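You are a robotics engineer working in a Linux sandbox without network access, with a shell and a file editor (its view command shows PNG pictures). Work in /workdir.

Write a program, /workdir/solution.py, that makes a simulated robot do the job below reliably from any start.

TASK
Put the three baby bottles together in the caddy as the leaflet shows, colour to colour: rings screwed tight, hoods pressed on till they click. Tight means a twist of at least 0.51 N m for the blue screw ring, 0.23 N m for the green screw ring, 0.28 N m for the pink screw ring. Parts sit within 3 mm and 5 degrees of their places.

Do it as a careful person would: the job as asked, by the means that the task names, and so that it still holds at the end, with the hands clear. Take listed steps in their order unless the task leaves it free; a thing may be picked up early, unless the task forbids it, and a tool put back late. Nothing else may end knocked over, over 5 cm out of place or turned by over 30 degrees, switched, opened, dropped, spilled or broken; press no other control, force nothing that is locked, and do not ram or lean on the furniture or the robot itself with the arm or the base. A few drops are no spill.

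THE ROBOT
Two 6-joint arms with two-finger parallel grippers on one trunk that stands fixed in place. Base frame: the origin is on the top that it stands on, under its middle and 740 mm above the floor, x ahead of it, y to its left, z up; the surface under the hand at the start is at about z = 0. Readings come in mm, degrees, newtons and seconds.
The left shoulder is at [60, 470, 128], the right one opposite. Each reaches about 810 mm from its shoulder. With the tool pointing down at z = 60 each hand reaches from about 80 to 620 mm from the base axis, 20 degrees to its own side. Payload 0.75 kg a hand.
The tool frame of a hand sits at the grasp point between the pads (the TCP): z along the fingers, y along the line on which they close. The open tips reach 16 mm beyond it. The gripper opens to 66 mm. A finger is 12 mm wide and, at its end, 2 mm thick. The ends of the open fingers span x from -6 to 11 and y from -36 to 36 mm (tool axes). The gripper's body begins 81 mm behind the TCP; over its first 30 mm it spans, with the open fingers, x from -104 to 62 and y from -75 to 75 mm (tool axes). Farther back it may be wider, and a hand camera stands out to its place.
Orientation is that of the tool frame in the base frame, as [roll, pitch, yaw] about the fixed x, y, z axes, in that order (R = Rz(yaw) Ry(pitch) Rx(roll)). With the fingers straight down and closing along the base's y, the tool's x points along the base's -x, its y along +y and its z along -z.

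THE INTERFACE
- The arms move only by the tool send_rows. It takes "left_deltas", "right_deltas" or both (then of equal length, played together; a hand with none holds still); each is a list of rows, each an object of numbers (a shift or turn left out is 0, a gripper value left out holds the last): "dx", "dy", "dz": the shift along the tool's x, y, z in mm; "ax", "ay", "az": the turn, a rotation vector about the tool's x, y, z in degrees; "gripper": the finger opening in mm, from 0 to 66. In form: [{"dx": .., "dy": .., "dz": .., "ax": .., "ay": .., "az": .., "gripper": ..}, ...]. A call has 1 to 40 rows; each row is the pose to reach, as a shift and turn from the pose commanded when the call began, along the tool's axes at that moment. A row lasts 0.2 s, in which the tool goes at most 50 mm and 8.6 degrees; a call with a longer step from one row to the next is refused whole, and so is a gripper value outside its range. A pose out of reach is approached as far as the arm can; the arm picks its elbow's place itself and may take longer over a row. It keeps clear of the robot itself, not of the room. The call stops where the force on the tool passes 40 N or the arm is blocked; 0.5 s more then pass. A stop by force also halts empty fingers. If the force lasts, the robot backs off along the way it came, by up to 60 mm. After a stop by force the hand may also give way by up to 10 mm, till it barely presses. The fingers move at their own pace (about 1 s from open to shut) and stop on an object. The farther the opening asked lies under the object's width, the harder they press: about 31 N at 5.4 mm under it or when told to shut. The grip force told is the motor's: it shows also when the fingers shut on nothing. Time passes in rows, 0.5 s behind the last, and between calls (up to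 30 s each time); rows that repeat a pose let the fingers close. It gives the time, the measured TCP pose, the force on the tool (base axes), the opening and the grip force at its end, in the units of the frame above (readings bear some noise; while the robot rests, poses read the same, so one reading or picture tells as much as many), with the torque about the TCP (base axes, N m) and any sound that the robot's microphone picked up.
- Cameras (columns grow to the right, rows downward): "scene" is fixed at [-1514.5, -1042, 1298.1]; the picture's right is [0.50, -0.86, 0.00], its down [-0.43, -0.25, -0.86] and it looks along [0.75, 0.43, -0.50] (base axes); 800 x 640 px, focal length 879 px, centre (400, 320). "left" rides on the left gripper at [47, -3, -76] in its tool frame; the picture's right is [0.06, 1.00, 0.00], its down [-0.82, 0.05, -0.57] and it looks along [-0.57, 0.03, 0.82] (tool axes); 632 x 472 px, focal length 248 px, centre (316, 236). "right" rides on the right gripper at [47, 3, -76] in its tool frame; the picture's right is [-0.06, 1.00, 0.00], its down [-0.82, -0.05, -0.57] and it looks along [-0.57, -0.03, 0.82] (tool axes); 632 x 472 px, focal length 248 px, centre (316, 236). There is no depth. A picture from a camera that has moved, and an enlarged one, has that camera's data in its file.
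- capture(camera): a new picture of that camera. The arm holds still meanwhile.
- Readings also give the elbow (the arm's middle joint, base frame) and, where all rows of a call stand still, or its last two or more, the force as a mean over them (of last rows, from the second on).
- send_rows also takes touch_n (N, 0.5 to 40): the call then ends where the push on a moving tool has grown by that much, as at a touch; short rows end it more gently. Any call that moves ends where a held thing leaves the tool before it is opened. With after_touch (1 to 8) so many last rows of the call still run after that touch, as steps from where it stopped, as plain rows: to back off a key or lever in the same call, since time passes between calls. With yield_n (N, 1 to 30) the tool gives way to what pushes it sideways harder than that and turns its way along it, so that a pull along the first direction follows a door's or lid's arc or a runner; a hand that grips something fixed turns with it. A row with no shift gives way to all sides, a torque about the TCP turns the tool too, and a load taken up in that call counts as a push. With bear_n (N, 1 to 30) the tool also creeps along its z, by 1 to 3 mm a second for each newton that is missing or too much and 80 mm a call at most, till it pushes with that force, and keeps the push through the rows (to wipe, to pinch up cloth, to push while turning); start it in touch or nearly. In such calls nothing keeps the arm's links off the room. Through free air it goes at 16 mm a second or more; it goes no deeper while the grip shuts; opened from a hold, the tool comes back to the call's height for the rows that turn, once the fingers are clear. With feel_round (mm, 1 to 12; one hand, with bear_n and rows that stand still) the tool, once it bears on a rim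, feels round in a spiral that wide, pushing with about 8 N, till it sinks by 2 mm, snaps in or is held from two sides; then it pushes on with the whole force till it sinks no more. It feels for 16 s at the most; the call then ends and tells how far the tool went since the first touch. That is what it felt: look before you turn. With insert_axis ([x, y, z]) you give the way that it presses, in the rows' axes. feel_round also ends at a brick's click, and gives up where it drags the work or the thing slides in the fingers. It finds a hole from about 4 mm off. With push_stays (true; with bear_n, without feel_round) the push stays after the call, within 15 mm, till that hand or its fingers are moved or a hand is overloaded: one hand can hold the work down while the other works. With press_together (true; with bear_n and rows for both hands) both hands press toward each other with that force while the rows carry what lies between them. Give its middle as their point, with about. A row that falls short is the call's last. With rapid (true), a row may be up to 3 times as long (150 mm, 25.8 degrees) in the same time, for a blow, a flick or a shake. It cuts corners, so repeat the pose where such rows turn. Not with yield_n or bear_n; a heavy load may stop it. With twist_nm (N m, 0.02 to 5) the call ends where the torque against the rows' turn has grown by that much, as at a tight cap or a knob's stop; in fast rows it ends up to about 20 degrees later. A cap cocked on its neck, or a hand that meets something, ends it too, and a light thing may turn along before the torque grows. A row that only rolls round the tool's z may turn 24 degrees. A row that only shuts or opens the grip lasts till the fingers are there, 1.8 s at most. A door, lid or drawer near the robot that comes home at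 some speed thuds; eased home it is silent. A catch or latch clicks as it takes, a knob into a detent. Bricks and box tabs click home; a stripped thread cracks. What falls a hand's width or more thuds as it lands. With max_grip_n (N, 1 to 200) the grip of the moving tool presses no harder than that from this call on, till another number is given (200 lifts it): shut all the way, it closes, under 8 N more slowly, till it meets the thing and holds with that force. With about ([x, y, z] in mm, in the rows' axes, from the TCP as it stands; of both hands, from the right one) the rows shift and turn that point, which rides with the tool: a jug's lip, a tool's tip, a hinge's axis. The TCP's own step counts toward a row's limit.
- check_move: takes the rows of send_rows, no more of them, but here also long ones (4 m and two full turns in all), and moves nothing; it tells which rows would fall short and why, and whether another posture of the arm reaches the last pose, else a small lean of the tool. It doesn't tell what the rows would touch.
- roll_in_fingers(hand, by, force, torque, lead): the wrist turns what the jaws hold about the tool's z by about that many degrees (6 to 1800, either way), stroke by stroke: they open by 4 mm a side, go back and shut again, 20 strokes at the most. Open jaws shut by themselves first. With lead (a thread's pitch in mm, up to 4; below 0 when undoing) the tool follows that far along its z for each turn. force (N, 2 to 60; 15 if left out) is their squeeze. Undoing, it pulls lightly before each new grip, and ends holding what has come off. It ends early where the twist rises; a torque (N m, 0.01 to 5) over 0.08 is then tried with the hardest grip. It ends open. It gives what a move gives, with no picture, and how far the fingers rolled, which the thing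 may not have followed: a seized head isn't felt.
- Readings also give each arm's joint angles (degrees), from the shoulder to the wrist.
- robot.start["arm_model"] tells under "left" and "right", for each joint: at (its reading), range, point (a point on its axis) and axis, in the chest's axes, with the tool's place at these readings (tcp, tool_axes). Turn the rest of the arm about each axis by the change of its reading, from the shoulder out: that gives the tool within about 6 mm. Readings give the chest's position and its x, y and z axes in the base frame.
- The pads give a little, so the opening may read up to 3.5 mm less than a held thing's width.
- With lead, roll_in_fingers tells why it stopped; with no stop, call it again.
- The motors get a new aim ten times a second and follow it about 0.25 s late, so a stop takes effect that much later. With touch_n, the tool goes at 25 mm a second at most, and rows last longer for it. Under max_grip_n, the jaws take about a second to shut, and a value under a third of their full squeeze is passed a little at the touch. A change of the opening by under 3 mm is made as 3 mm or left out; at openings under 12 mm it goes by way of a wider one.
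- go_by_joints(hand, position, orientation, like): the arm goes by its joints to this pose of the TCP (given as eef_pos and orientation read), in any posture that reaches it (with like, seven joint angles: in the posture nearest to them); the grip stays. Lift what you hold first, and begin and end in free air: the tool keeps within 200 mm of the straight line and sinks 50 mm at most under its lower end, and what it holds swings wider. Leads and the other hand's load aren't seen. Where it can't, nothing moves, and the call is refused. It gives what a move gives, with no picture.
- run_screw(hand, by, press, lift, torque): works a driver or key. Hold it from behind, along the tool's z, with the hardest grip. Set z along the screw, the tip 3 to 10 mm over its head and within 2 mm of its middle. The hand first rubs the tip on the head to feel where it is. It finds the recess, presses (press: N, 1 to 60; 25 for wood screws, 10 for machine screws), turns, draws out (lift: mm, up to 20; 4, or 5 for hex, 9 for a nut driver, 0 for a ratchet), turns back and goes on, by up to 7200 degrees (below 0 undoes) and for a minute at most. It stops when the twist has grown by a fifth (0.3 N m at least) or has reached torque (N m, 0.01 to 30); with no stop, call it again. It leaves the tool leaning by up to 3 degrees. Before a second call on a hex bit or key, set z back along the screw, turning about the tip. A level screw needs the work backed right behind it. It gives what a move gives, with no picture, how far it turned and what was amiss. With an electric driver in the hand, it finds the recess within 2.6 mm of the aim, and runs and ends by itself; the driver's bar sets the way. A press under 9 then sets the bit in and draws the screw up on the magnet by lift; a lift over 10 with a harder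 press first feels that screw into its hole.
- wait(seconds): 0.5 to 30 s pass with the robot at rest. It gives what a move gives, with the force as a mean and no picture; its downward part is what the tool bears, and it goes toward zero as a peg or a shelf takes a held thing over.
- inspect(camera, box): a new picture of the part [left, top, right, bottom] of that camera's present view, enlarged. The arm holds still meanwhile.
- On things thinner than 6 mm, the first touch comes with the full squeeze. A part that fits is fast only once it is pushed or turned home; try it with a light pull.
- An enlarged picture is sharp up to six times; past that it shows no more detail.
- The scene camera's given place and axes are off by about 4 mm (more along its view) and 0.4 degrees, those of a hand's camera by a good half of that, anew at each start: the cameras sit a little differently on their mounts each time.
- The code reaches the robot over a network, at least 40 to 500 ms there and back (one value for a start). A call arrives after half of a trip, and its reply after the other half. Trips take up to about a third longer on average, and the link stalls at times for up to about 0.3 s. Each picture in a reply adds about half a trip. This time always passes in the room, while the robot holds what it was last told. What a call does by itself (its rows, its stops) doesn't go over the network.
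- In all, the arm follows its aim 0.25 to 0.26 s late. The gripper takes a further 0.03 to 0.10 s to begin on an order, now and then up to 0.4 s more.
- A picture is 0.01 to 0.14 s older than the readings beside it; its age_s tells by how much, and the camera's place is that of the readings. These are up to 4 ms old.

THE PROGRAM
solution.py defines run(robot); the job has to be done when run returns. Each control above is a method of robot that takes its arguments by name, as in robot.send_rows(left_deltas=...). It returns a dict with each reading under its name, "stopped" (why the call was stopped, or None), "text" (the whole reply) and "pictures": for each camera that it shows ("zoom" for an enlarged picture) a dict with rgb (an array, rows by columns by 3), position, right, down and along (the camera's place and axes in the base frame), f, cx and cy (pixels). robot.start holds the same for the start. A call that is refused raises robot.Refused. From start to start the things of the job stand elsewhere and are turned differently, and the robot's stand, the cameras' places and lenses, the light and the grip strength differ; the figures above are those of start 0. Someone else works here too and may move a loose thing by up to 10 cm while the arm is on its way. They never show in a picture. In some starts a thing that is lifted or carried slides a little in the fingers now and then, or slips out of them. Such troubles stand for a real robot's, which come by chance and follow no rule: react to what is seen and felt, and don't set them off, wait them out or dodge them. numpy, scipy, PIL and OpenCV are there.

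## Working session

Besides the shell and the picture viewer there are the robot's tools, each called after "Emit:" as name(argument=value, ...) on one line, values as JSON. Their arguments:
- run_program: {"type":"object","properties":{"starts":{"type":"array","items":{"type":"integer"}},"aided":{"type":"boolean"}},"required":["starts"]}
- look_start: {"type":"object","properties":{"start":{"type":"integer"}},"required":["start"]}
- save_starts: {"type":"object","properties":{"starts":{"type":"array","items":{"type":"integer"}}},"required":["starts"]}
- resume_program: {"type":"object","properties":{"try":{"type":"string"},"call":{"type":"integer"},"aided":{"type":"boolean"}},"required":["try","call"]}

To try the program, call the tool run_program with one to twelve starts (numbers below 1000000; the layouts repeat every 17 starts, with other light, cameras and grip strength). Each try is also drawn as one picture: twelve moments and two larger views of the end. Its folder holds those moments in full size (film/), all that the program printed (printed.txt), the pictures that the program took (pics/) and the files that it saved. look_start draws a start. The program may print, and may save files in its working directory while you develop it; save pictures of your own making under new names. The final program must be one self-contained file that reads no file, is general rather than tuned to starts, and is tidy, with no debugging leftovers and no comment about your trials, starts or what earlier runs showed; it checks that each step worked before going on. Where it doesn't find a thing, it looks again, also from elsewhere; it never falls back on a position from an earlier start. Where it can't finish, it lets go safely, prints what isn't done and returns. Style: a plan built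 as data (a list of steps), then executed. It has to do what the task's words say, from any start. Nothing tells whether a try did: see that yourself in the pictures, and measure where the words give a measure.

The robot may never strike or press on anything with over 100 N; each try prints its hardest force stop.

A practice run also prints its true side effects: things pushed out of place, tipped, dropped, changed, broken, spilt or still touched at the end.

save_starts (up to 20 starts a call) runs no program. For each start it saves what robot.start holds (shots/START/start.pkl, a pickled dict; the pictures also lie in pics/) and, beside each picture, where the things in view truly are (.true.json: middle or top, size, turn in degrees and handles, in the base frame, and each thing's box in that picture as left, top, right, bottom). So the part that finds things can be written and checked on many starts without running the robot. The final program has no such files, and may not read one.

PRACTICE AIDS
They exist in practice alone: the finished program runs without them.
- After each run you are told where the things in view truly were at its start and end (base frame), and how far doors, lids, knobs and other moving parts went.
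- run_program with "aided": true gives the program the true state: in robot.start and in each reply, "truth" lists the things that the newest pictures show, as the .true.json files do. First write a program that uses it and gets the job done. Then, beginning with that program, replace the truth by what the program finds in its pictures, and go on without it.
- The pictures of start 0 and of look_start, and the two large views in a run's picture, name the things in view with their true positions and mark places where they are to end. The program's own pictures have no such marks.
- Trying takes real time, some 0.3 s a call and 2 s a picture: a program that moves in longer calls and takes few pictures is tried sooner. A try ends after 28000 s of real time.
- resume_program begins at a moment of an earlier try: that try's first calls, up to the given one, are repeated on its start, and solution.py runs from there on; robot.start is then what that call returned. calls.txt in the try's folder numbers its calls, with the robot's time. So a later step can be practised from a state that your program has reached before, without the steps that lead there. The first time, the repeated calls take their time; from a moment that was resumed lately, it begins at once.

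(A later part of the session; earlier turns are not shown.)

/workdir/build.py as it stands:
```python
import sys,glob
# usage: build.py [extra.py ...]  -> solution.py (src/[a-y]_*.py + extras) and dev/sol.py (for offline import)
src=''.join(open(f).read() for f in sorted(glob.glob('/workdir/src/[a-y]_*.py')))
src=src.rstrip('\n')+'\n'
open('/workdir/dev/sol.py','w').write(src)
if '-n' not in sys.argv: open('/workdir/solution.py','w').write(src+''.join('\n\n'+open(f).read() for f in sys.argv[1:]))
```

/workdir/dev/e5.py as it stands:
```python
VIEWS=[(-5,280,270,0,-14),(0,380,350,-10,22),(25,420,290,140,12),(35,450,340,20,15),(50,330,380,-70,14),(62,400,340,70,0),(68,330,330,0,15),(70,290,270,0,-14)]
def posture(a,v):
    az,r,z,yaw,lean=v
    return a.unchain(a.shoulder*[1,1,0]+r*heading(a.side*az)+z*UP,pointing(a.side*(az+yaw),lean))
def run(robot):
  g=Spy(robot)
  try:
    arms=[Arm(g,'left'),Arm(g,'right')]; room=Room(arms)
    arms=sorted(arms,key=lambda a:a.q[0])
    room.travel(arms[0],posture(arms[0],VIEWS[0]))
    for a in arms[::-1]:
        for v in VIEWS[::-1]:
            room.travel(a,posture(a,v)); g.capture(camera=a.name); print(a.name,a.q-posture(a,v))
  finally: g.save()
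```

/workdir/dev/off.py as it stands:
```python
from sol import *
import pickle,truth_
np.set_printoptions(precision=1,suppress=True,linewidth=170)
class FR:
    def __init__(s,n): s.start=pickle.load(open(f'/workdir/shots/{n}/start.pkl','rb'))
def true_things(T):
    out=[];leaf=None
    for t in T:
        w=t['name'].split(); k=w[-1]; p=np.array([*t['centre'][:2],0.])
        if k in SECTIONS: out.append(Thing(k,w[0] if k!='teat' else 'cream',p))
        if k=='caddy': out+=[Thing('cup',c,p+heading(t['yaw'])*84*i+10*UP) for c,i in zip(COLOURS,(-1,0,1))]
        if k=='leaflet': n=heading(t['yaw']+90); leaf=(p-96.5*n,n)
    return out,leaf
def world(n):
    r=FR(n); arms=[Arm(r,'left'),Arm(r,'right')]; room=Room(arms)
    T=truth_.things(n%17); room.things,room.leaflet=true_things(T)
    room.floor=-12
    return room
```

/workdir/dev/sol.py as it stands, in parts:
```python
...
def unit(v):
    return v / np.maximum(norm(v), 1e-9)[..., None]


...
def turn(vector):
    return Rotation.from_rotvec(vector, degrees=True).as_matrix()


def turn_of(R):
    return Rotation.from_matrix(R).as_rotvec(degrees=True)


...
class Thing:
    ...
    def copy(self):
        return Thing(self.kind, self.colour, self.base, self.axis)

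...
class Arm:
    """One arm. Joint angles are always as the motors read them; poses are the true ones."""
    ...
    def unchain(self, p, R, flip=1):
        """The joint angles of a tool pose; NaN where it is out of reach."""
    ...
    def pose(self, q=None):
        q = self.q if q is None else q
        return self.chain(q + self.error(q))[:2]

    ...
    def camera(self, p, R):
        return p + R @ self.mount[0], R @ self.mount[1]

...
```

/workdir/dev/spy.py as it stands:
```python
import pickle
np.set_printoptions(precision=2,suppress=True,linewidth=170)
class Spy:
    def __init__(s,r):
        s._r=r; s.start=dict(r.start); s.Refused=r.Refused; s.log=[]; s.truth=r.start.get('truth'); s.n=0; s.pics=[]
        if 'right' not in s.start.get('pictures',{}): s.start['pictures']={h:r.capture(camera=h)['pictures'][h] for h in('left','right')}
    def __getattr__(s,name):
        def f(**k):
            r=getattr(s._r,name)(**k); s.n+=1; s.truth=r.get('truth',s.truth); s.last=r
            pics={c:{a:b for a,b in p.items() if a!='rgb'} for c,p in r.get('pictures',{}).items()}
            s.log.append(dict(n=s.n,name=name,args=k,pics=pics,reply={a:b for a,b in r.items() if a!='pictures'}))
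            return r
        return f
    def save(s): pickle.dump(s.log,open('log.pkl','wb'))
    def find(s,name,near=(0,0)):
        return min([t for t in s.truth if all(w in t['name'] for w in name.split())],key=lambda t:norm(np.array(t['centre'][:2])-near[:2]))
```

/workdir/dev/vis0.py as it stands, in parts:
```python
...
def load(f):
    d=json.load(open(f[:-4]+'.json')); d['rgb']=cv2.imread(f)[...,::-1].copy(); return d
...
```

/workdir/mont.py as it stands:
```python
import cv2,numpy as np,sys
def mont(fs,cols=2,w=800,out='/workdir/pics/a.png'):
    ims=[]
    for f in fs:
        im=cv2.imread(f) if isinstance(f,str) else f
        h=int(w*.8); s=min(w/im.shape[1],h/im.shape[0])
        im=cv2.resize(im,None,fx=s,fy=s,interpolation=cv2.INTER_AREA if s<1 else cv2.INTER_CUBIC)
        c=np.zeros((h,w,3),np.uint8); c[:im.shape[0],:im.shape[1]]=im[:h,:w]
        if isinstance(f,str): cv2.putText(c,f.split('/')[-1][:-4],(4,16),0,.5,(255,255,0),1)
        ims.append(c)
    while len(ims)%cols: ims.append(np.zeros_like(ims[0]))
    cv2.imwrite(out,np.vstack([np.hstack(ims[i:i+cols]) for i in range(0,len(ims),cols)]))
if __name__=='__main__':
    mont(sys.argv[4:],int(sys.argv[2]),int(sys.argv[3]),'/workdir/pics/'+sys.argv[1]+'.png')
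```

Emit:
run_program(starts=[4,12], aided=true)

```text
start 4: the program ran to its end; ended at 66 s after 52 calls; force stops 0; side effects: none; picture: runs/025_start4/film.png
truly, at the start (base frame, mm): bottle caddy middle [331.0, 24.0, 17.0], turned 106.0 degrees; blue baby bottle middle [147.0, -326.0, 53.0], turned 75.0 degrees; bottle teat middle [344.0, 334.0, 20.0], turned -79.0 degrees; green baby bottle middle [152.0, -87.0, 53.0], turned -175.0 degrees; bottle teat middle [477.0, 420.0, 20.0], turned -10.0 degrees; pink baby bottle middle [490.0, -343.0, 53.0], turned -31.0 degrees; bottle teat middle [312.0, 245.0, 20.0], turned -55.0 degrees; blue screw ring middle [224.0, 227.0, 8.0], turned -160.0 degrees; blue bottle hood middle [413.0, -214.0, 26.0], turned -31.0 degrees; green screw ring middle [280.0, 494.0, 8.0], turned 19.0 degrees; green bottle hood middle [302.0, -164.0, 26.0], turned 62.0 degrees; pink screw ring middle [204.0, 124.0, 8.0], turned 161.0 degrees; pink bottle hood middle [272.0, -244.0, 26.0], turned 4.0 degrees; baby bottle leaflet middle [554.0, 125.0, 133.0], turned -88.0 degrees
truly, at the end (base frame, mm): bottle caddy middle [331.0, 24.0, 17.0], turned 106.0 degrees; blue baby bottle middle [147.0, -326.0, 53.0], turned 75.0 degrees; bottle teat middle [344.0, 334.0, 20.0], turned -79.0 degrees; green baby bottle middle [152.0, -87.0, 53.0], turned -175.0 degrees; bottle teat middle [477.0, 420.0, 20.0], turned -10.0 degrees; pink baby bottle middle [490.0, -343.0, 53.0], turned -31.0 degrees; bottle teat middle [312.0, 245.0, 20.0], turned -55.0 degrees; blue screw ring middle [224.0, 227.0, 8.0], turned -160.0 degrees; blue bottle hood middle [413.0, -214.0, 26.0], turned -31.0 degrees; green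 screw ring middle [280.0, 494.0, 8.0], turned 19.0 degrees; green bottle hood middle [302.0, -164.0, 26.0], turned 62.0 degrees; pink screw ring middle [204.0, 124.0, 8.0], turned 161.0 degrees; pink bottle hood middle [272.0, -244.0, 26.0], turned 4.0 degrees
right [-0.43  0.24 -0.24  0.1  -0.11  0.  ]
right [ 0.14 -0.15  0.11 -0.19  0.14 -0.06]
right [-0.07  0.14 -0.3   0.04  0.25  0.05]
right [-0.05  0.08 -0.1   0.16 -0.11 -0.17]
right [ 0.03  0.09 -0.08  0.1   0.12  0.24]
right [ 0.1   0.07 -0.16 -0.16 -0.05  0.33]
right [ 0.12 -0.07  0.11 -0.06 -0.04 -0.34]
right [ 0.08 -0.05 -0.01 -0.    0.05 -0.02]
left [-0.38 -0.03 -0.01  0.01  0.03 -0.36]
left [ 0.21 -0.09 -0.12 -0.15  0.2   0.2 ]
left [ 0.1  -0.42  0.63 -0.08 -0.39  0.36]
left [ 0.09  0.2  -0.24  0.05 -0.1  -0.2 ]
left [-0.    0.23 -0.31 -0.05  0.05  0.19]
left [ 0.07 -0.06 -0.16 -0.   -0.29  0.09]
left [-0.    0.17 -0.16  0.03  0.18 -0.46]
left [ 0.04 -0.1   0.02  0.01 -0.22  0.04]

start 12: the program ran to its end; ended at 75 s after 52 calls; force stops 0; side effects: none; picture: runs/025_start12/film.png
truly, at the start (base frame, mm): bottle caddy middle [265.0, -31.0, 17.0], turned 172.0 degrees; blue baby bottle middle [429.0, -331.0, 53.0], turned -79.0 degrees; green baby bottle middle [330.0, -265.0, 53.0], turned -90.0 degrees; bottle teat middle [454.0, 394.0, 20.0], turned 71.0 degrees; pink baby bottle middle [240.0, -346.0, 53.0], turned -125.0 degrees; bottle teat middle [202.0, 108.0, 20.0], turned -33.0 degrees; blue screw ring middle [326.0, 84.0, 8.0], turned -79.0 degrees; blue bottle hood middle [344.0, -173.0, 26.0], turned -83.0 degrees; green screw ring middle [439.0, 235.0, 8.0], turned -7.0 degrees; green bottle hood middle [193.0, -468.0, 26.0], turned 86.0 degrees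; pink screw ring middle [240.0, 286.0, 8.0], turned -75.0 degrees; pink bottle hood middle [367.0, -470.0, 26.0], turned -98.0 degrees; baby bottle leaflet middle [632.0, 2.0, 133.0], turned -84.0 degrees
truly, at the end (base frame, mm): bottle caddy middle [265.0, -31.0, 17.0], turned 172.0 degrees; blue baby bottle middle [429.0, -331.0, 53.0], turned -79.0 degrees; green baby bottle middle [330.0, -265.0, 53.0], turned -90.0 degrees; bottle teat middle [454.0, 394.0, 20.0], turned 71.0 degrees; pink baby bottle middle [240.0, -346.0, 53.0], turned -125.0 degrees; bottle teat middle [202.0, 108.0, 20.0], turned -33.0 degrees; blue screw ring middle [326.0, 84.0, 8.0], turned -79.0 degrees; blue bottle hood middle [344.0, -173.0, 26.0], turned -83.0 degrees; green screw ring middle [439.0, 235.0, 8.0], turned -7.0 degrees; green bottle hood middle [193.0, -468.0, 26.0], turned 86.0 degrees; pink screw ring middle [240.0, 286.0, 8.0], turned -75.0 degrees; pink bottle hood middle [367.0, -470.0, 26.0], turned -98.0 degrees
left [-0.2   0.25 -0.53  0.02  0.18  0.1 ]
left [-0.04 -0.22  0.11  0.04  0.11 -0.13]
left [ 0.18 -0.28  0.65 -0.04 -0.47  0.47]
left [-0.02 -0.26  0.16  0.11 -0.24 -0.19]
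left [ 0.15 -0.09  0.11 -0.22  0.01  0.29]
left [-0.02  0.38 -0.5   0.17  0.01  0.47]
left [ 0.03 -0.19  0.21  0.12 -0.26 -0.16]
left [ 0.18 -0.1   0.05 -0.14 -0.24  0.23]
right [-0.12 -0.34  0.08  0.13  0.26  0.12]
right [-0.21  0.33 -0.51  0.13  0.49 -0.1 ]
right [ 0.18 -0.38  0.36  0.03 -0.2   0.39]
right [-0.11  0.22 -0.31  0.02  0.01 -0.32]
right [-0.08  0.05 -0.26  0.06  0.34  0.06]
right [ 0.05  0.15 -0.59  0.04  0.29  0.51]
right [ 0.06  0.06  0.09  0.08 -0.07 -0.4 ]
right [-0.02  0.01 -0.14  0.1  -0.07  0.02]
```

```bash
cd /workdir; ls runs | tail -3; ls runs/025_start4/pics
```

```text
024_start14
025_start12
025_start4
000_left.json
000_left.png
000_right.json
000_right.png
000_scene.json
000_scene.png
008_right.json
008_right.png
011_right.json
011_right.png
015_right.json
015_right.png
019_right.json
019_right.png
022_right.json
022_right.png
026_right.json
026_right.png
030_right.json
030_right.png
033_right.json
033_right.png
037_left.json
037_left.png
040_left.json
040_left.png
044_left.json
044_left.png
048_left.json
048_left.png
051_left.json
051_left.png
055_left.json
055_left.png
059_left.json
059_left.png
062_left.json
062_left.png
```

```bash
cd /workdir; python3 mont.py v 4 480 $(ls runs/025_start4/pics/0[0-9][0-9]_{right,left}.png | grep -v 000_)
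```

```text
(no output)
```

View /workdir/pics/v.png

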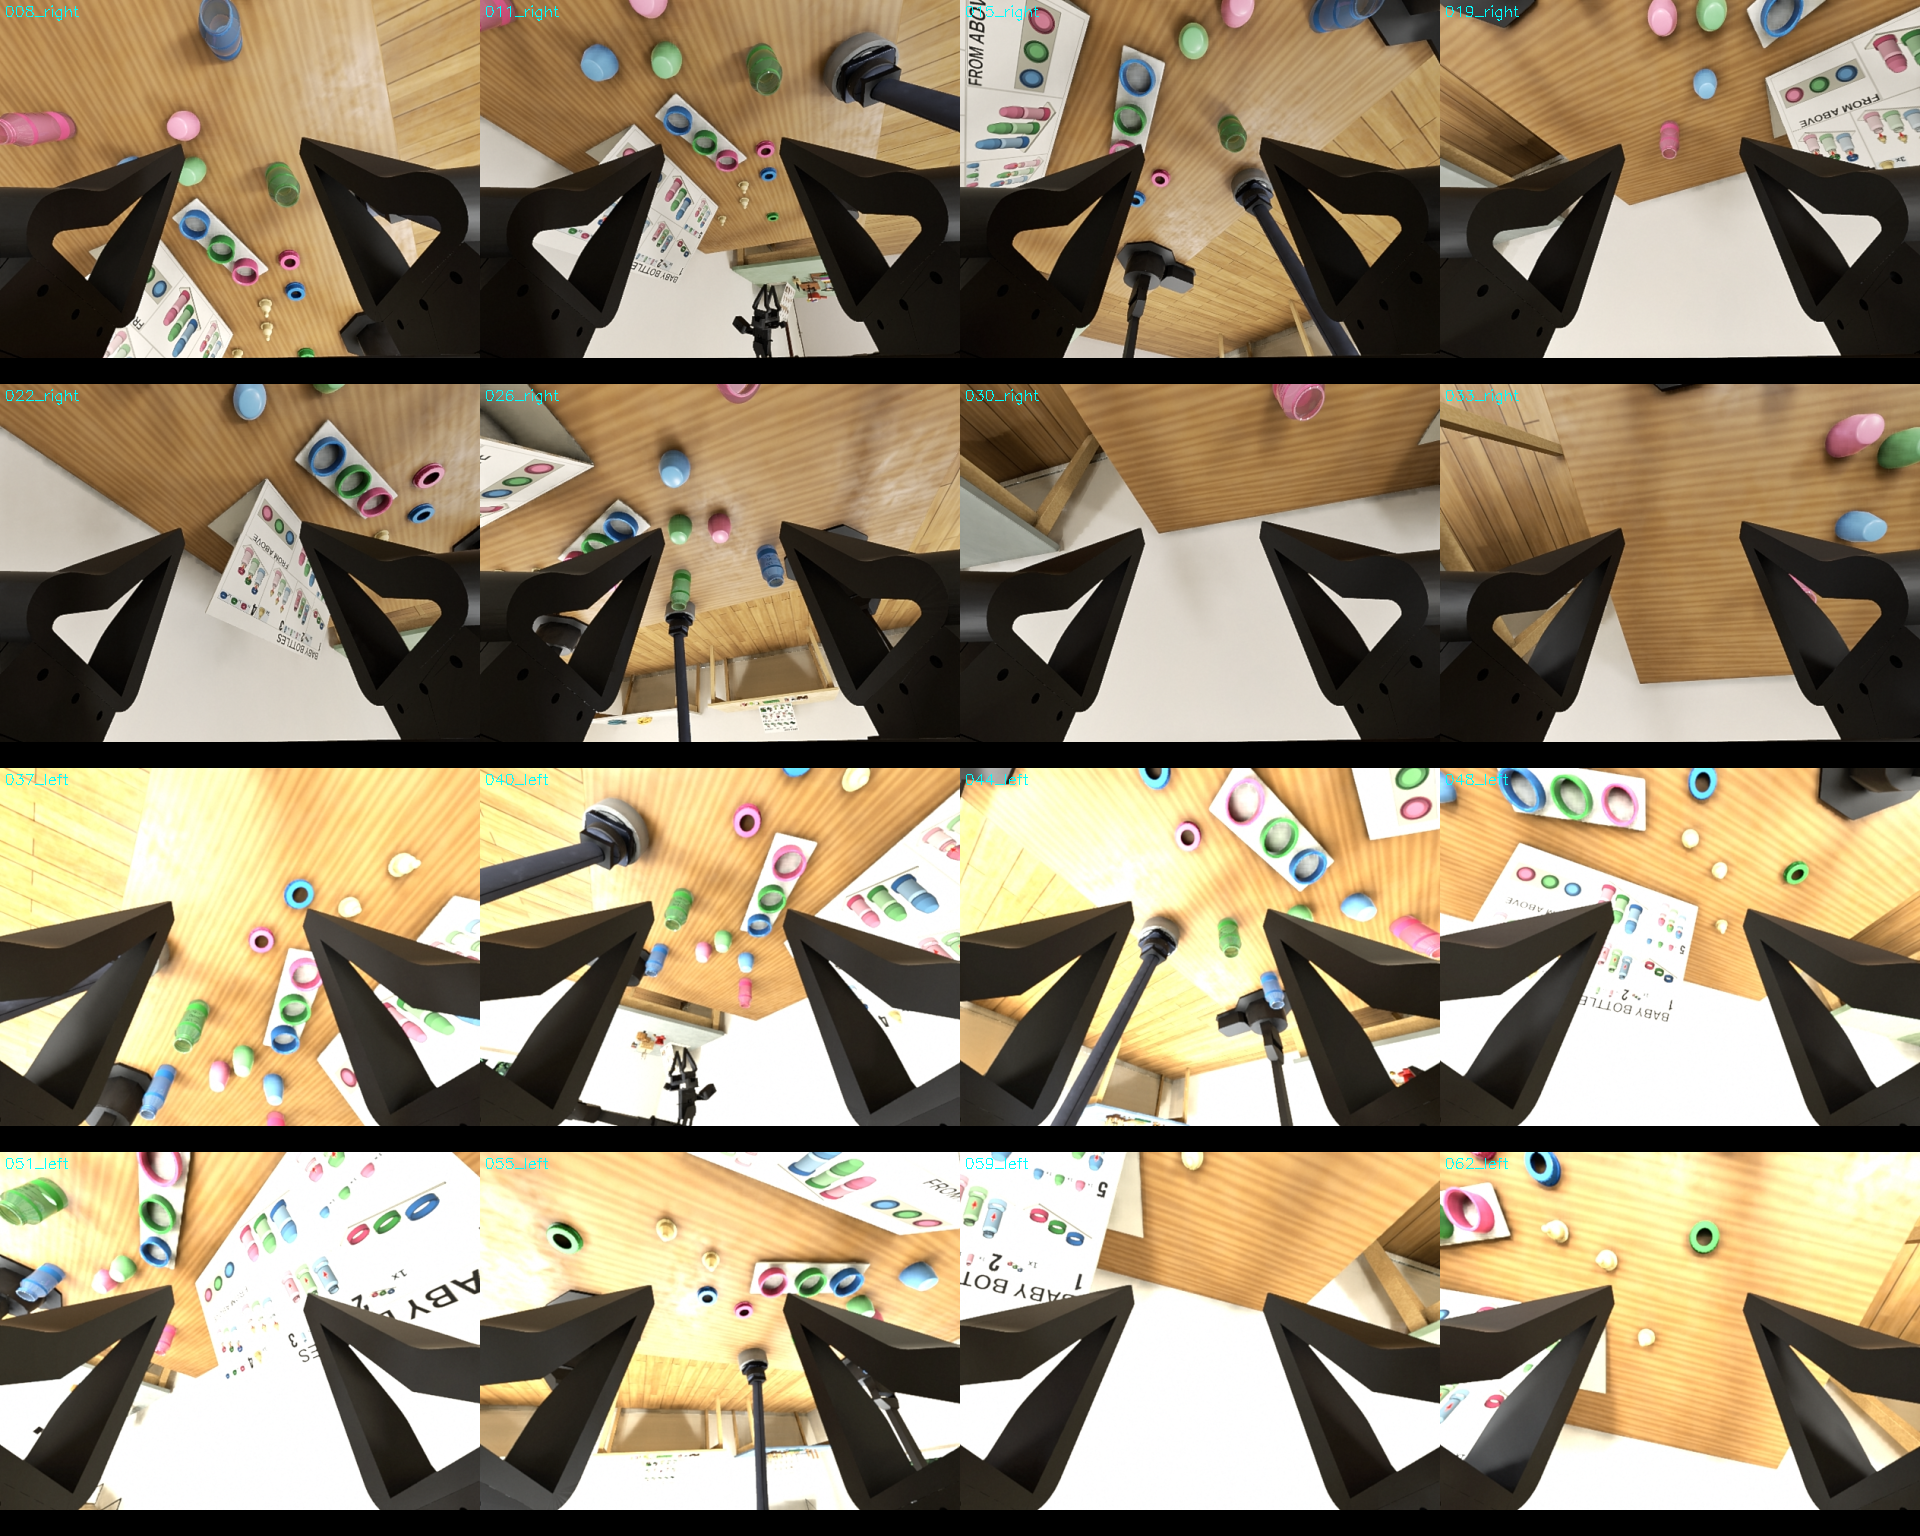

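```bash
cd /workdir; sed -i 's/; print(a.name,a.q-posture(a,v))//' dev/e5.py; python3 build.py dev/spy.py dev/e5.py
```

```text
(no output)
```

Emit:
run_program(starts=[32,33,25,23,18,28], aided=true)

```text
start 32: the program ran to its end; ended at 69 s after 52 calls; force stops 0; side effects: none; picture: runs/026_start32/film.png
truly, at the start (base frame, mm): bottle caddy middle [362.0, -118.0, 17.0], turned 144.0 degrees; blue baby bottle middle [172.0, -347.0, 53.0], turned -166.0 degrees; bottle teat middle [400.0, 104.0, 20.0], turned -28.0 degrees; green baby bottle middle [410.0, -313.0, 53.0], turned 99.0 degrees; bottle teat middle [345.0, 241.0, 20.0], turned 35.0 degrees; pink baby bottle middle [364.0, -496.0, 53.0], turned -84.0 degrees; bottle teat middle [549.0, 214.0, 20.0], turned 95.0 degrees; blue screw ring middle [248.0, 97.0, 8.0], turned -74.0 degrees; blue bottle hood middle [565.0, -385.0, 26.0], turned 159.0 degrees; green screw ring middle [185.0, -60.0, 8.0], turned -131.0 degrees; green bottle hood middle [269.0, -444.0, 26.0], turned -22.0 degrees; pink screw ring middle [73.0, -68.0, 8.0], turned 96.0 degrees; pink bottle hood middle [161.0, -211.0, 26.0], turned -10.0 degrees; baby bottle leaflet middle [634.0, -71.0, 133.0], turned -84.0 degrees
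truly, at the end (base frame, mm): bottle caddy middle [362.0, -118.0, 17.0], turned 144.0 degrees; blue baby bottle middle [172.0, -347.0, 53.0], turned -166.0 degrees; bottle teat middle [400.0, 104.0, 20.0], turned -28.0 degrees; green baby bottle middle [410.0, -313.0, 53.0], turned 99.0 degrees; bottle teat middle [345.0, 241.0, 20.0], turned 35.0 degrees; pink baby bottle middle [364.0, -496.0, 53.0], turned -84.0 degrees; bottle teat middle [549.0, 214.0, 20.0], turned 95.0 degrees; blue screw ring middle [248.0, 97.0, 8.0], turned -74.0 degrees; blue bottle hood middle [565.0, -385.0, 26.0], turned 159.0 degrees; green screw ring middle [185.0, -60.0, 8.0], turned -131.0 degrees; green bottle hood middle [269.0, -444.0, 26.0], turned -22.0 degrees; pink screw ring middle [73.0, -68.0, 8.0], turned 96.0 degrees; pink bottle hood middle [161.0, -211.0, 26.0], turned -10.0 degrees

start 33: the program ran to its end; ended at 61 s after 52 calls; force stops 0; side effects: none; picture: runs/026_start33/film.png
truly, at the start (base frame, mm): bottle caddy middle [307.0, -118.0, 17.0], turned 101.0 degrees; blue baby bottle middle [38.0, -271.0, 53.0], turned -119.0 degrees; bottle teat middle [456.0, 154.0, 20.0], turned -48.0 degrees; green baby bottle middle [324.0, -304.0, 53.0], turned -70.0 degrees; bottle teat middle [190.0, -206.0, 20.0], turned -80.0 degrees; pink baby bottle middle [374.0, -493.0, 53.0], turned 35.0 degrees; bottle teat middle [312.0, 223.0, 20.0], turned 7.0 degrees; blue screw ring middle [440.0, -24.0, 8.0], turned -57.0 degrees; blue bottle hood middle [202.0, -622.0, 26.0], turned 66.0 degrees; green screw ring middle [373.0, 134.0, 8.0], turned -141.0 degrees; green bottle hood middle [310.0, -398.0, 26.0], turned -154.0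 degrees; pink screw ring middle [67.0, -89.0, 8.0], turned -22.0 degrees; pink bottle hood middle [420.0, -409.0, 26.0], turned 15.0 degrees; baby bottle leaflet middle [608.0, -204.0, 133.0], turned -92.0 degrees
truly, at the end (base frame, mm): bottle caddy middle [307.0, -118.0, 17.0], turned 101.0 degrees; blue baby bottle middle [38.0, -271.0, 53.0], turned -119.0 degrees; bottle teat middle [456.0, 154.0, 20.0], turned -48.0 degrees; green baby bottle middle [324.0, -304.0, 53.0], turned -70.0 degrees; bottle teat middle [190.0, -206.0, 20.0], turned -80.0 degrees; pink baby bottle middle [374.0, -493.0, 53.0], turned 35.0 degrees; bottle teat middle [312.0, 223.0, 20.0], turned 7.0 degrees; blue screw ring middle [440.0, -24.0, 8.0], turned -57.0 degrees; blue bottle hood middle [202.0, -622.0, 26.0], turned 66.0 degrees; green screw ring middle [373.0, 134.0, 8.0], turned -141.0 degrees; green bottle hood middle [310.0, -398.0, 26.0], turned -154.0 degrees; pink screw ring middle [67.0, -89.0, 8.0], turned -22.0 degrees; pink bottle hood middle [420.0, -409.0, 26.0], turned 15.0 degrees; baby bottle leaflet middle [608.0, -204.0, 133.0], turned -92.0 degrees

start 25: the program ran to its end; ended at 57 s after 52 calls; force stops 0; side effects: none; picture: runs/026_start25/film.png
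truly, at the start (base frame, mm): bottle caddy middle [191.0, -36.0, 17.0], turned 21.0 degrees; blue baby bottle middle [186.0, -220.0, 53.0], turned 80.0 degrees; bottle teat middle [399.0, 19.0, 20.0], turned -14.0 degrees; green baby bottle middle [377.0, -104.0, 53.0], turned 134.0 degrees; bottle teat middle [377.0, 528.0, 20.0], turned -21.0 degrees; pink baby bottle middle [157.0, -364.0, 53.0], turned 44.0 degrees; bottle teat middle [223.0, 390.0, 20.0], turned 0.0 degrees; blue screw ring middle [303.0, 288.0, 8.0], turned 6.0 degrees; blue bottle hood middle [210.0, 164.0, 26.0], turned -117.0 degrees; green screw ring middle [212.0, 296.0, 8.0], turned -103.0 degrees; green bottle hood middle [306.0, -291.0, 26.0], turned 94.0 degrees; pink screw ring middle [407.0, 214.0, 8.0], turned 68.0 degrees; pink bottle hood middle [506.0, -252.0, 26.0], turned 108.0 degrees; baby bottle leaflet middle [608.0, 52.0, 133.0], turned -84.0 degrees
truly, at the end (base frame, mm): bottle caddy middle [191.0, -36.0, 17.0], turned 21.0 degrees; blue baby bottle middle [186.0, -220.0, 53.0], turned 80.0 degrees; bottle teat middle [399.0, 19.0, 20.0], turned -14.0 degrees; green baby bottle middle [377.0, -104.0, 53.0], turned 134.0 degrees; bottle teat middle [377.0, 528.0, 20.0], turned -21.0 degrees; pink baby bottle middle [157.0, -364.0, 53.0], turned 44.0 degrees; bottle teat middle [223.0, 390.0, 20.0], turned 0.0 degrees; blue screw ring middle [303.0, 288.0, 8.0], turned 6.0 degrees; blue bottle hood middle [210.0, 164.0, 26.0], turned -117.0 degrees; green screw ring middle [212.0, 296.0, 8.0], turned -103.0 degrees; green bottle hood middle [306.0, -291.0, 26.0], turned 94.0 degrees; pink screw ring middle [407.0, 214.0, 8.0], turned 68.0 degrees; pink bottle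 hood middle [506.0, -252.0, 26.0], turned 108.0 degrees

start 23: the program ran to its end; ended at 63 s after 52 calls; force stops 0; side effects: none; picture: runs/026_start23/film.png
truly, at the start (base frame, mm): bottle caddy middle [195.0, 26.0, 17.0], turned -13.0 degrees; blue baby bottle middle [288.0, -187.0, 53.0], turned 160.0 degrees; bottle teat middle [97.0, 305.0, 20.0], turned -95.0 degrees; green baby bottle middle [322.0, -86.0, 53.0], turned -101.0 degrees; bottle teat middle [432.0, 434.0, 20.0], turned -22.0 degrees; pink baby bottle middle [230.0, -85.0, 53.0], turned 168.0 degrees; bottle teat middle [115.0, 141.0, 20.0], turned -78.0 degrees; blue screw ring middle [344.0, 363.0, 8.0], turned -40.0 degrees; blue bottle hood middle [197.0, 143.0, 26.0], turned 103.0 degrees; green screw ring middle [369.0, 124.0, 8.0], turned -7.0 degrees; green bottle hood middle [152.0, -266.0, 26.0], turned 47.0 degrees; pink screw ring middle [287.0, 169.0, 8.0], turned 9.0 degrees; pink bottle hood middle [108.0, -149.0, 26.0], turned 94.0 degrees; baby bottle leaflet middle [575.0, 49.0, 133.0], turned -101.0 degrees
truly, at the end (base frame, mm): bottle caddy middle [195.0, 26.0, 17.0], turned -13.0 degrees; blue baby bottle middle [288.0, -187.0, 53.0], turned 160.0 degrees; bottle teat middle [97.0, 305.0, 20.0], turned -95.0 degrees; green baby bottle middle [322.0, -86.0, 53.0], turned -101.0 degrees; bottle teat middle [432.0, 434.0, 20.0], turned -22.0 degrees; pink baby bottle middle [230.0, -85.0, 53.0], turned 168.0 degrees; bottle teat middle [115.0, 141.0, 20.0], turned -78.0 degrees; blue screw ring middle [344.0, 363.0, 8.0], turned -40.0 degrees; blue bottle hood middle [197.0, 143.0, 26.0], turned 103.0 degrees; green screw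 ring middle [369.0, 124.0, 8.0], turned -7.0 degrees; green bottle hood middle [152.0, -266.0, 26.0], turned 47.0 degrees; pink screw ring middle [287.0, 169.0, 8.0], turned 9.0 degrees; pink bottle hood middle [108.0, -149.0, 26.0], turned 94.0 degrees

start 18: the program ran to its end; ended at 80 s after 52 calls; force stops 0; side effects: none; picture: runs/026_start18/film.png
truly, at the start (base frame, mm): bottle caddy middle [410.0, -120.0, 17.0], turned 82.0 degrees; blue baby bottle middle [211.0, -388.0, 53.0], turned -100.0 degrees; bottle teat middle [350.0, 200.0, 20.0], turned -134.0 degrees; green baby bottle middle [262.0, 0.0, 53.0], turned 112.0 degrees; bottle teat middle [432.0, 118.0, 20.0], turned 159.0 degrees; pink baby bottle middle [318.0, -408.0, 53.0], turned 38.0 degrees; bottle teat middle [188.0, 33.0, 20.0], turned -171.0 degrees; blue screw ring middle [274.0, -247.0, 8.0], turned -178.0 degrees; blue bottle hood middle [186.0, -604.0, 26.0], turned 77.0 degrees; green screw ring middle [107.0, 146.0, 8.0], turned 60.0 degrees; green bottle hood middle [528.0, -329.0, 26.0], turned 97.0 degrees; pink screw ring middle [347.0, 287.0, 8.0], turned -138.0 degrees; pink bottle hood middle [341.0, -550.0, 26.0], turned 17.0 degrees; baby bottle leaflet middle [618.0, -64.0, 133.0], turned -83.0 degrees
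truly, at the end (base frame, mm): bottle caddy middle [410.0, -120.0, 17.0], turned 82.0 degrees; blue baby bottle middle [211.0, -388.0, 53.0], turned -100.0 degrees; bottle teat middle [350.0, 200.0, 20.0], turned -134.0 degrees; green baby bottle middle [262.0, 0.0, 53.0], turned 112.0 degrees; bottle teat middle [432.0, 118.0, 20.0], turned 159.0 degrees; pink baby bottle middle [318.0, -408.0, 53.0], turned 38.0 degrees; bottle teat middle [188.0, 33.0, 20.0], turned -171.0 degrees; blue screw ring middle [274.0, -247.0, 8.0], turned -178.0 degrees; blue bottle hood middle [186.0, -604.0, 26.0], turned 77.0 degrees; green screw ring middle [107.0, 146.0, 8.0], turned 60.0 degrees; green bottle hood middle [528.0, -329.0, 26.0], turned 97.0 degrees; pink screw ring middle [347.0, 287.0, 8.0], turned -138.0 degrees; pink bottle hood middle [341.0, -550.0, 26.0], turned 17.0 degrees

start 28: the program ran to its end; ended at 72 s after 52 calls; force stops 0; side effects: none; picture: runs/026_start28/film.png
truly, at the start (base frame, mm): bottle caddy middle [323.0, -52.0, 17.0], turned 95.0 degrees; blue baby bottle middle [97.0, -64.0, 53.0], turned -156.0 degrees; bottle teat middle [291.0, 297.0, 20.0], turned -58.0 degrees; green baby bottle middle [332.0, 183.0, 53.0], turned -47.0 degrees; pink baby bottle middle [450.0, -261.0, 53.0], turned 13.0 degrees; bottle teat middle [411.0, 36.0, 20.0], turned -97.0 degrees; blue screw ring middle [101.0, 300.0, 8.0], turned 88.0 degrees; blue bottle hood middle [50.0, -269.0, 26.0], turned 56.0 degrees; green screw ring middle [419.0, 419.0, 8.0], turned -77.0 degrees; green bottle hood middle [453.0, -367.0, 26.0], turned -118.0 degrees; pink screw ring middle [409.0, 320.0, 8.0], turned 18.0 degrees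; pink bottle hood middle [235.0, -338.0, 26.0], turned 145.0 degrees; baby bottle leaflet middle [614.0, 137.0, 133.0], turned -91.0 degrees
truly, at the end (base frame, mm): bottle caddy middle [323.0, -52.0, 17.0], turned 95.0 degrees; blue baby bottle middle [97.0, -64.0, 53.0], turned -156.0 degrees; bottle teat middle [291.0, 297.0, 20.0], turned -58.0 degrees; green baby bottle middle [332.0, 183.0, 53.0], turned -47.0 degrees; pink baby bottle middle [450.0, -261.0, 53.0], turned 13.0 degrees; bottle teat middle [411.0, 36.0, 20.0], turned -97.0 degrees; blue screw ring middle [101.0, 300.0, 8.0], turned 88.0 degrees; blue bottle hood middle [50.0, -269.0, 26.0], turned 56.0 degrees; green screw ring middle [419.0, 419.0, 8.0], turned -77.0 degrees; green bottle hood middle [453.0, -367.0, 26.0], turned -118.0 degrees; pink screw ring middle [409.0, 320.0, 8.0], turned 18.0 degrees; pink bottle hood middle [235.0, -338.0, 26.0], turned 145.0 degrees
```

Emit:
save_starts(starts=[18,23,25,28,32,33,34,35,36,37,38,39,40,41,42,43,44,45,46,47])

```text
shots/18: start.pkl, pics/000_scene.true.json, pics/000_right.true.json, pics/000_left.true.json
shots/23: start.pkl, pics/000_scene.true.json, pics/000_right.true.json, pics/000_left.true.json
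shots/25: start.pkl, pics/000_scene.true.json, pics/000_right.true.json, pics/000_left.true.json
shots/28: start.pkl, pics/000_scene.true.json, pics/000_right.true.json, pics/000_left.true.json
shots/32: start.pkl, pics/000_scene.true.json, pics/000_right.true.json, pics/000_left.true.json
shots/33: start.pkl, pics/000_scene.true.json, pics/000_right.true.json, pics/000_left.true.json
shots/34: start.pkl, pics/000_scene.true.json, pics/000_right.true.json, pics/000_left.true.json
shots/35: start.pkl, pics/000_scene.true.json, pics/000_right.true.json, pics/000_left.true.json
shots/36: start.pkl, pics/000_scene.true.json, pics/000_right.true.json, pics/000_left.true.json
shots/37: start.pkl, pics/000_scene.true.json, pics/000_right.true.json, pics/000_left.true.json
shots/38: start.pkl, pics/000_scene.true.json, pics/000_right.true.json, pics/000_left.true.json
shots/39: start.pkl, pics/000_scene.true.json, pics/000_right.true.json, pics/000_left.true.json
shots/40: start.pkl, pics/000_scene.true.json, pics/000_right.true.json, pics/000_left.true.json
shots/41: start.pkl, pics/000_scene.true.json, pics/000_right.true.json, pics/000_left.true.json
shots/42: start.pkl, pics/000_scene.true.json, pics/000_right.true.json, pics/000_left.true.json
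shots/43: start.pkl, pics/000_scene.true.json, pics/000_right.true.json, pics/000_left.true.json
shots/44: start.pkl, pics/000_scene.true.json, pics/000_right.true.json, pics/000_left.true.json
shots/45: start.pkl, pics/000_scene.true.json, pics/000_right.true.json, pics/000_left.true.json
shots/46: start.pkl, pics/000_scene.true.json, pics/000_right.true.json, pics/000_left.true.json
shots/47: start.pkl, pics/000_scene.true.json, pics/000_right.true.json, pics/000_left.true.json
```

```bash
cd /workdir; cat >> dev/off.py <<'EOF'
import json,glob
def loadpic(f):
    d=json.load(open(f[:-4]+'.json')); d['rgb']=cv2.imread(f)[...,::-1].copy(); return d
def run_pics(run):
    return [(f.split('_')[-1][:-4],f) for f in sorted(glob.glob(f'/workdir/runs/{run}/pics/*.png')) if 'scene' not in f and '/000_' not in f and 'zoom' not in f]
def run_truth(run):
    out={}
    for l in pickle.load(open(f'/workdir/runs/{run}/log.pkl','rb'))[:56]:
        for t in l['reply'].get('truth',[]): out.setdefault((t['name'],tuple(t['centre'][:2])),t)
    return list(out.values())
SURV=['025_start4','025_start12']+[f'026_start{n}' for n in (32,33,25,23,18,28)]
def sheet(ims,cols,w,name='v'):
    ims=[cv2.resize(i,(w,w*i.shape[0]//i.shape[1]),interpolation=cv2.INTER_AREA if w<i.shape[1] else cv2.INTER_CUBIC) for i in ims]; h=max(i.shape[0] for i in ims)
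    out=np.zeros((h*-(-len(ims)//cols),w*cols,3),np.uint8)
    for k,i in enumerate(ims): out[k//cols*h:k//cols*h+i.shape[0],k%cols*w:k%cols*w+w]=i
    cv2.imwrite(f'/workdir/pics/{name}.png',out[...,::-1])
EOF
cd dev; cat > t1.py <<'EOF'
from off import *
import vis0
ims=[]
for run in SURV:
    P=run_pics(run)
    for k in (1,9):
        im=loadpic(P[k][1])['rgb'][:260]; ims.append(im)
sheet(ims,3,632)
EOF
python3 t1.py
```

```text
(no output)
```

View /workdir/pics/v.png

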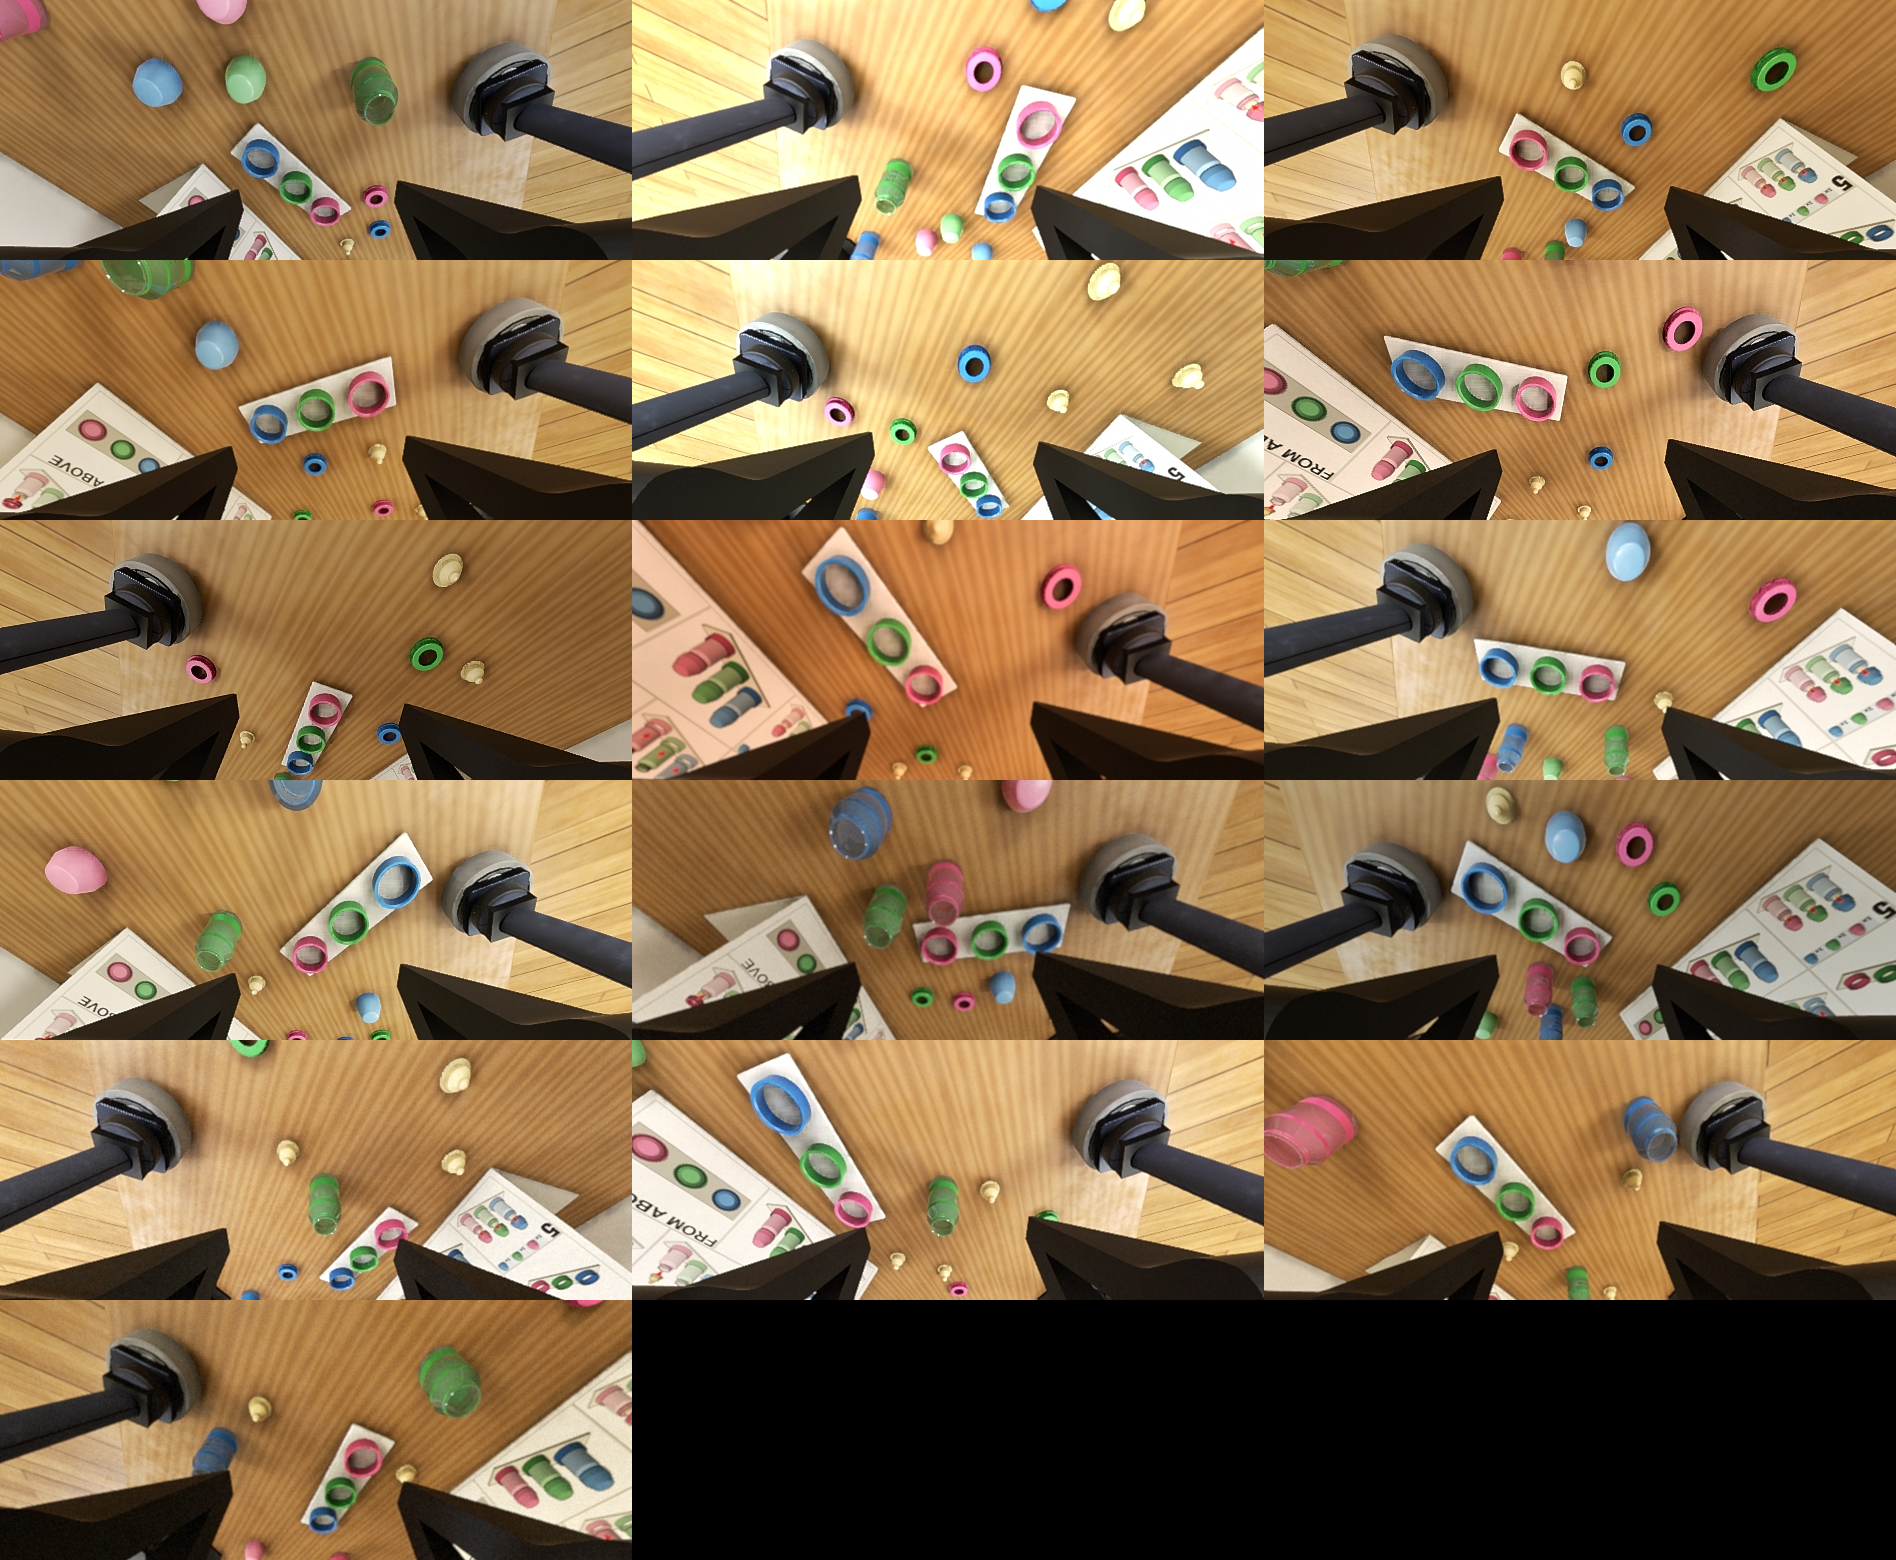

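```bash
cd /workdir/src && cat > d_vision.py <<'EOF'

# ---------------------------------------------------------------- pictures

def ramp(x, zero, one):
    return np.clip((x - zero) / (one - zero), 0, 1)


class Picture:
    """A hand camera's picture, with maps of how much each pixel looks like each colour."""

    def __init__(self, arm, data):
        self.arm, self.rgb = arm, np.asarray(data["rgb"], np.float32)
        self.focal, self.centre = data["f"], np.array([data["cx"], data["cy"]])
        axes = np.array([data[key] for key in ("right", "down", "along")]).T
        R = turn(turn_of(axes)) @ arm.drawn_mount[1].T
        self.q = arm.unchain(data["position"] - R @ arm.drawn_mount[0], R)
        self.tone = np.sqrt(cv2.GaussianBlur(self.rgb, (0, 0), 0.7))
        self.place()

    def place(self):
        self.tool = self.arm.pose(self.q)
        self.eye, self.axes = self.arm.camera(*self.tool)

    def project(self, points):
        d = (points - self.eye) @ self.axes
        return self.centre + self.focal * d[..., :2] / np.maximum(d[..., 2:], 1)

    def rays(self, pixels):
        return unit(np.insert((pixels - self.centre) / self.focal, 2, 1, -1) @ self.axes.T)

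    def ground(self, pixels, z=0.0):
        rays = self.rays(pixels)
        return self.eye + rays * (z - self.eye[2]) / np.minimum(rays[..., 2:], -1e-3)

    @staticmethod
    def sample(image, pixels):
        at = (pixels - 0.5).astype(np.float32).reshape(len(pixels), -1, 2)
        values = cv2.remap(image, at, None, cv2.INTER_LINEAR, borderMode=cv2.BORDER_REPLICATE)
        return values.reshape(pixels.shape[:-1] + image.shape[2:])

    def table_colours(self):
        pixels = np.mgrid[4:self.rgb.shape[1]:8, 4:160:8].reshape(2, -1).T
        x, y, _ = self.ground(pixels).T
        return self.rgb[pixels[:, 1], pixels[:, 0]][(x > 120) & (x < 450) & (abs(y) < 650)]

    def classify(self, wood):
        """Make the maps; colours count relative to the table's, which undoes light and cast."""
        r, g, b = np.moveaxis(np.log((self.tone ** 2 + 8) / (wood + 8)), -1, 0).astype(np.float32)
        cool = 0.86 * (b - g) - 0.51 * (r - g)      # from the table's colour to white and on to blue
        rosy = 0.86 * (r - g) + 0.51 * (b - g)      # from green to pink
        light = (r + g) / 2
        lit = ramp(np.maximum(np.maximum(r + 0.3, g), b - 0.4), -1.1, -0.7)
        blue = ramp(cool - 0.3 * np.minimum(r, 0), 0.6, 0.8) * ramp(abs(rosy + 0.3 * cool - 0.1), 0.45, 0.3)
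        self.maps = {
            "pink": lit * ramp(rosy, 0.12, 0.28) * ramp(cool + 0.3 * rosy, -0.05, 0.1),
            "blue": lit * blue,
            "green": lit * ramp(rosy, -0.12, -0.28) * ramp(cool, -0.05, 0.1) * ramp(b - g, 0.75, 0.55),
            "wood": ramp(cool, 0.3, 0.2) * ramp(abs(rosy), 0.2, 0.12) * ramp(light, -0.9, -0.6),
            "paper": ramp(cool, 0.3, 0.42) * ramp(light, -0.2, 0.1),
        }
        pale = cool + 0.4 * light
        self.maps["cream"] = ramp(pale, 0.12, 0.26) * ramp(abs(rosy), 0.2, 0.12) * ramp(light, -0.4, -0.1)
        self.cool, self.rosy, self.light = cool, rosy, light
        dark = (np.maximum(np.maximum(r + 0.15, g - 0.1), b - 0.5) < -0.85).astype(np.uint8)
        labels = cv2.connectedComponents(dark)[1]
        fingers = np.isin(labels, labels[-1]) & (dark > 0)
        self.maps["hidden"] = cv2.dilate(fingers.astype(np.float32), np.ones((5, 5)))
        self.maps["hidden"][[0, -1]] = self.maps["hidden"][:, [0, -1]] = 1

EOF
cd ..; python3 build.py -n; cd dev; cat >> off.py <<'EOF'
def survey_pics(run):
    n=int(run.split('start')[1]); r=FR(n); arms={h:Arm(r,h) for h in('left','right')}
    P=[Picture(arms[h],loadpic(f)) for h,f in run_pics(run)[:16]]
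    for a in arms.values():
        a.wood=np.median(np.vstack([p.table_colours() for p in P if p.arm is a]),0)
    for p in P: p.classify(p.arm.wood)
    return arms,P
def show_maps(p):
    m=p.maps; C=dict(pink=(255,60,160),blue=(40,100,255),green=(40,220,40),cream=(200,200,0),wood=(60,35,10),hidden=(0,60,60))
    return np.clip(sum(m[k][...,None]*np.array(c) for k,c in C.items()),0,255).astype(np.uint8)
EOF
cat > t1.py <<'EOF'
from off import *
ims=[]
for run in SURV:
    arms,P=survey_pics(run)
    for k in (1,9):
        p=P[k]; ims.append(show_maps(p)[:260]); w=p.maps['paper']>.9; print(run,p.arm.wood,np.median(p.rgb[w],0),[round(float(np.median(x[w])),2) for x in(p.cool,p.rosy,p.light)])
sheet(ims,3,632)
EOF
python3 t1.py
```

```text
025_start4 [171. 134.  88.] [223. 217. 209.] [0.41, -0.0, 0.34]
025_start4 [254. 219. 146.] [nan nan nan] [nan, nan, nan]
025_start12 [200. 147.  80.] [227. 214. 189.] [0.51, 0.02, 0.24]
025_start12 [174. 127.  71.] [212. 198. 174.] [0.47, 0.01, 0.31]
026_start32 [229. 191. 125.] [255. 255. 255.] [0.44, 0.05, 0.19]
026_start32 [189. 142.  88.] [254. 236. 216.] [0.42, -0.0, 0.33]
026_start33 [162. 120.  69.] [194. 183. 167.] [0.48, 0.02, 0.28]
026_start33 [184. 119.  66.] [242. 197. 163.] [0.42, -0.0, 0.37]
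026_start25 [186. 147.  93.] [245. 237. 223.] [0.42, 0.02, 0.36]
026_start25 [185. 147.  91.] [236. 227. 211.] [0.42, 0.03, 0.32]
026_start23 [153. 111.  67.] [199. 187. 168.] [0.43, -0.02, 0.37]
026_start23 [164. 126.  78.] [193. 190. 180.] [0.45, -0.01, 0.27]
026_start18 [198. 155. 100.] [242. 235. 224.] [0.42, 0.01, 0.29]
026_start18 [197. 153. 105.] [239. 237. 236.] [0.42, -0.03, 0.29]
026_start28 [176. 128.  73.] [231. 216. 189.] [0.45, -0.01, 0.38]
026_start28 [162. 117.  66.] [225. 214. 194.] [0.5, -0.01, 0.44]
numpy/_core/fromnumeric.py:3860: RuntimeWarning: Mean of empty slice.
  return _methods._mean(a, axis=axis, dtype=dtype,
numpy/_core/_methods.py:136: RuntimeWarning: invalid value encountered in divide
  ret = um.true_divide(
numpy/_core/_methods.py:144: RuntimeWarning: invalid value encountered in divide
  ret = ret.dtype.type(ret / rcount)
```

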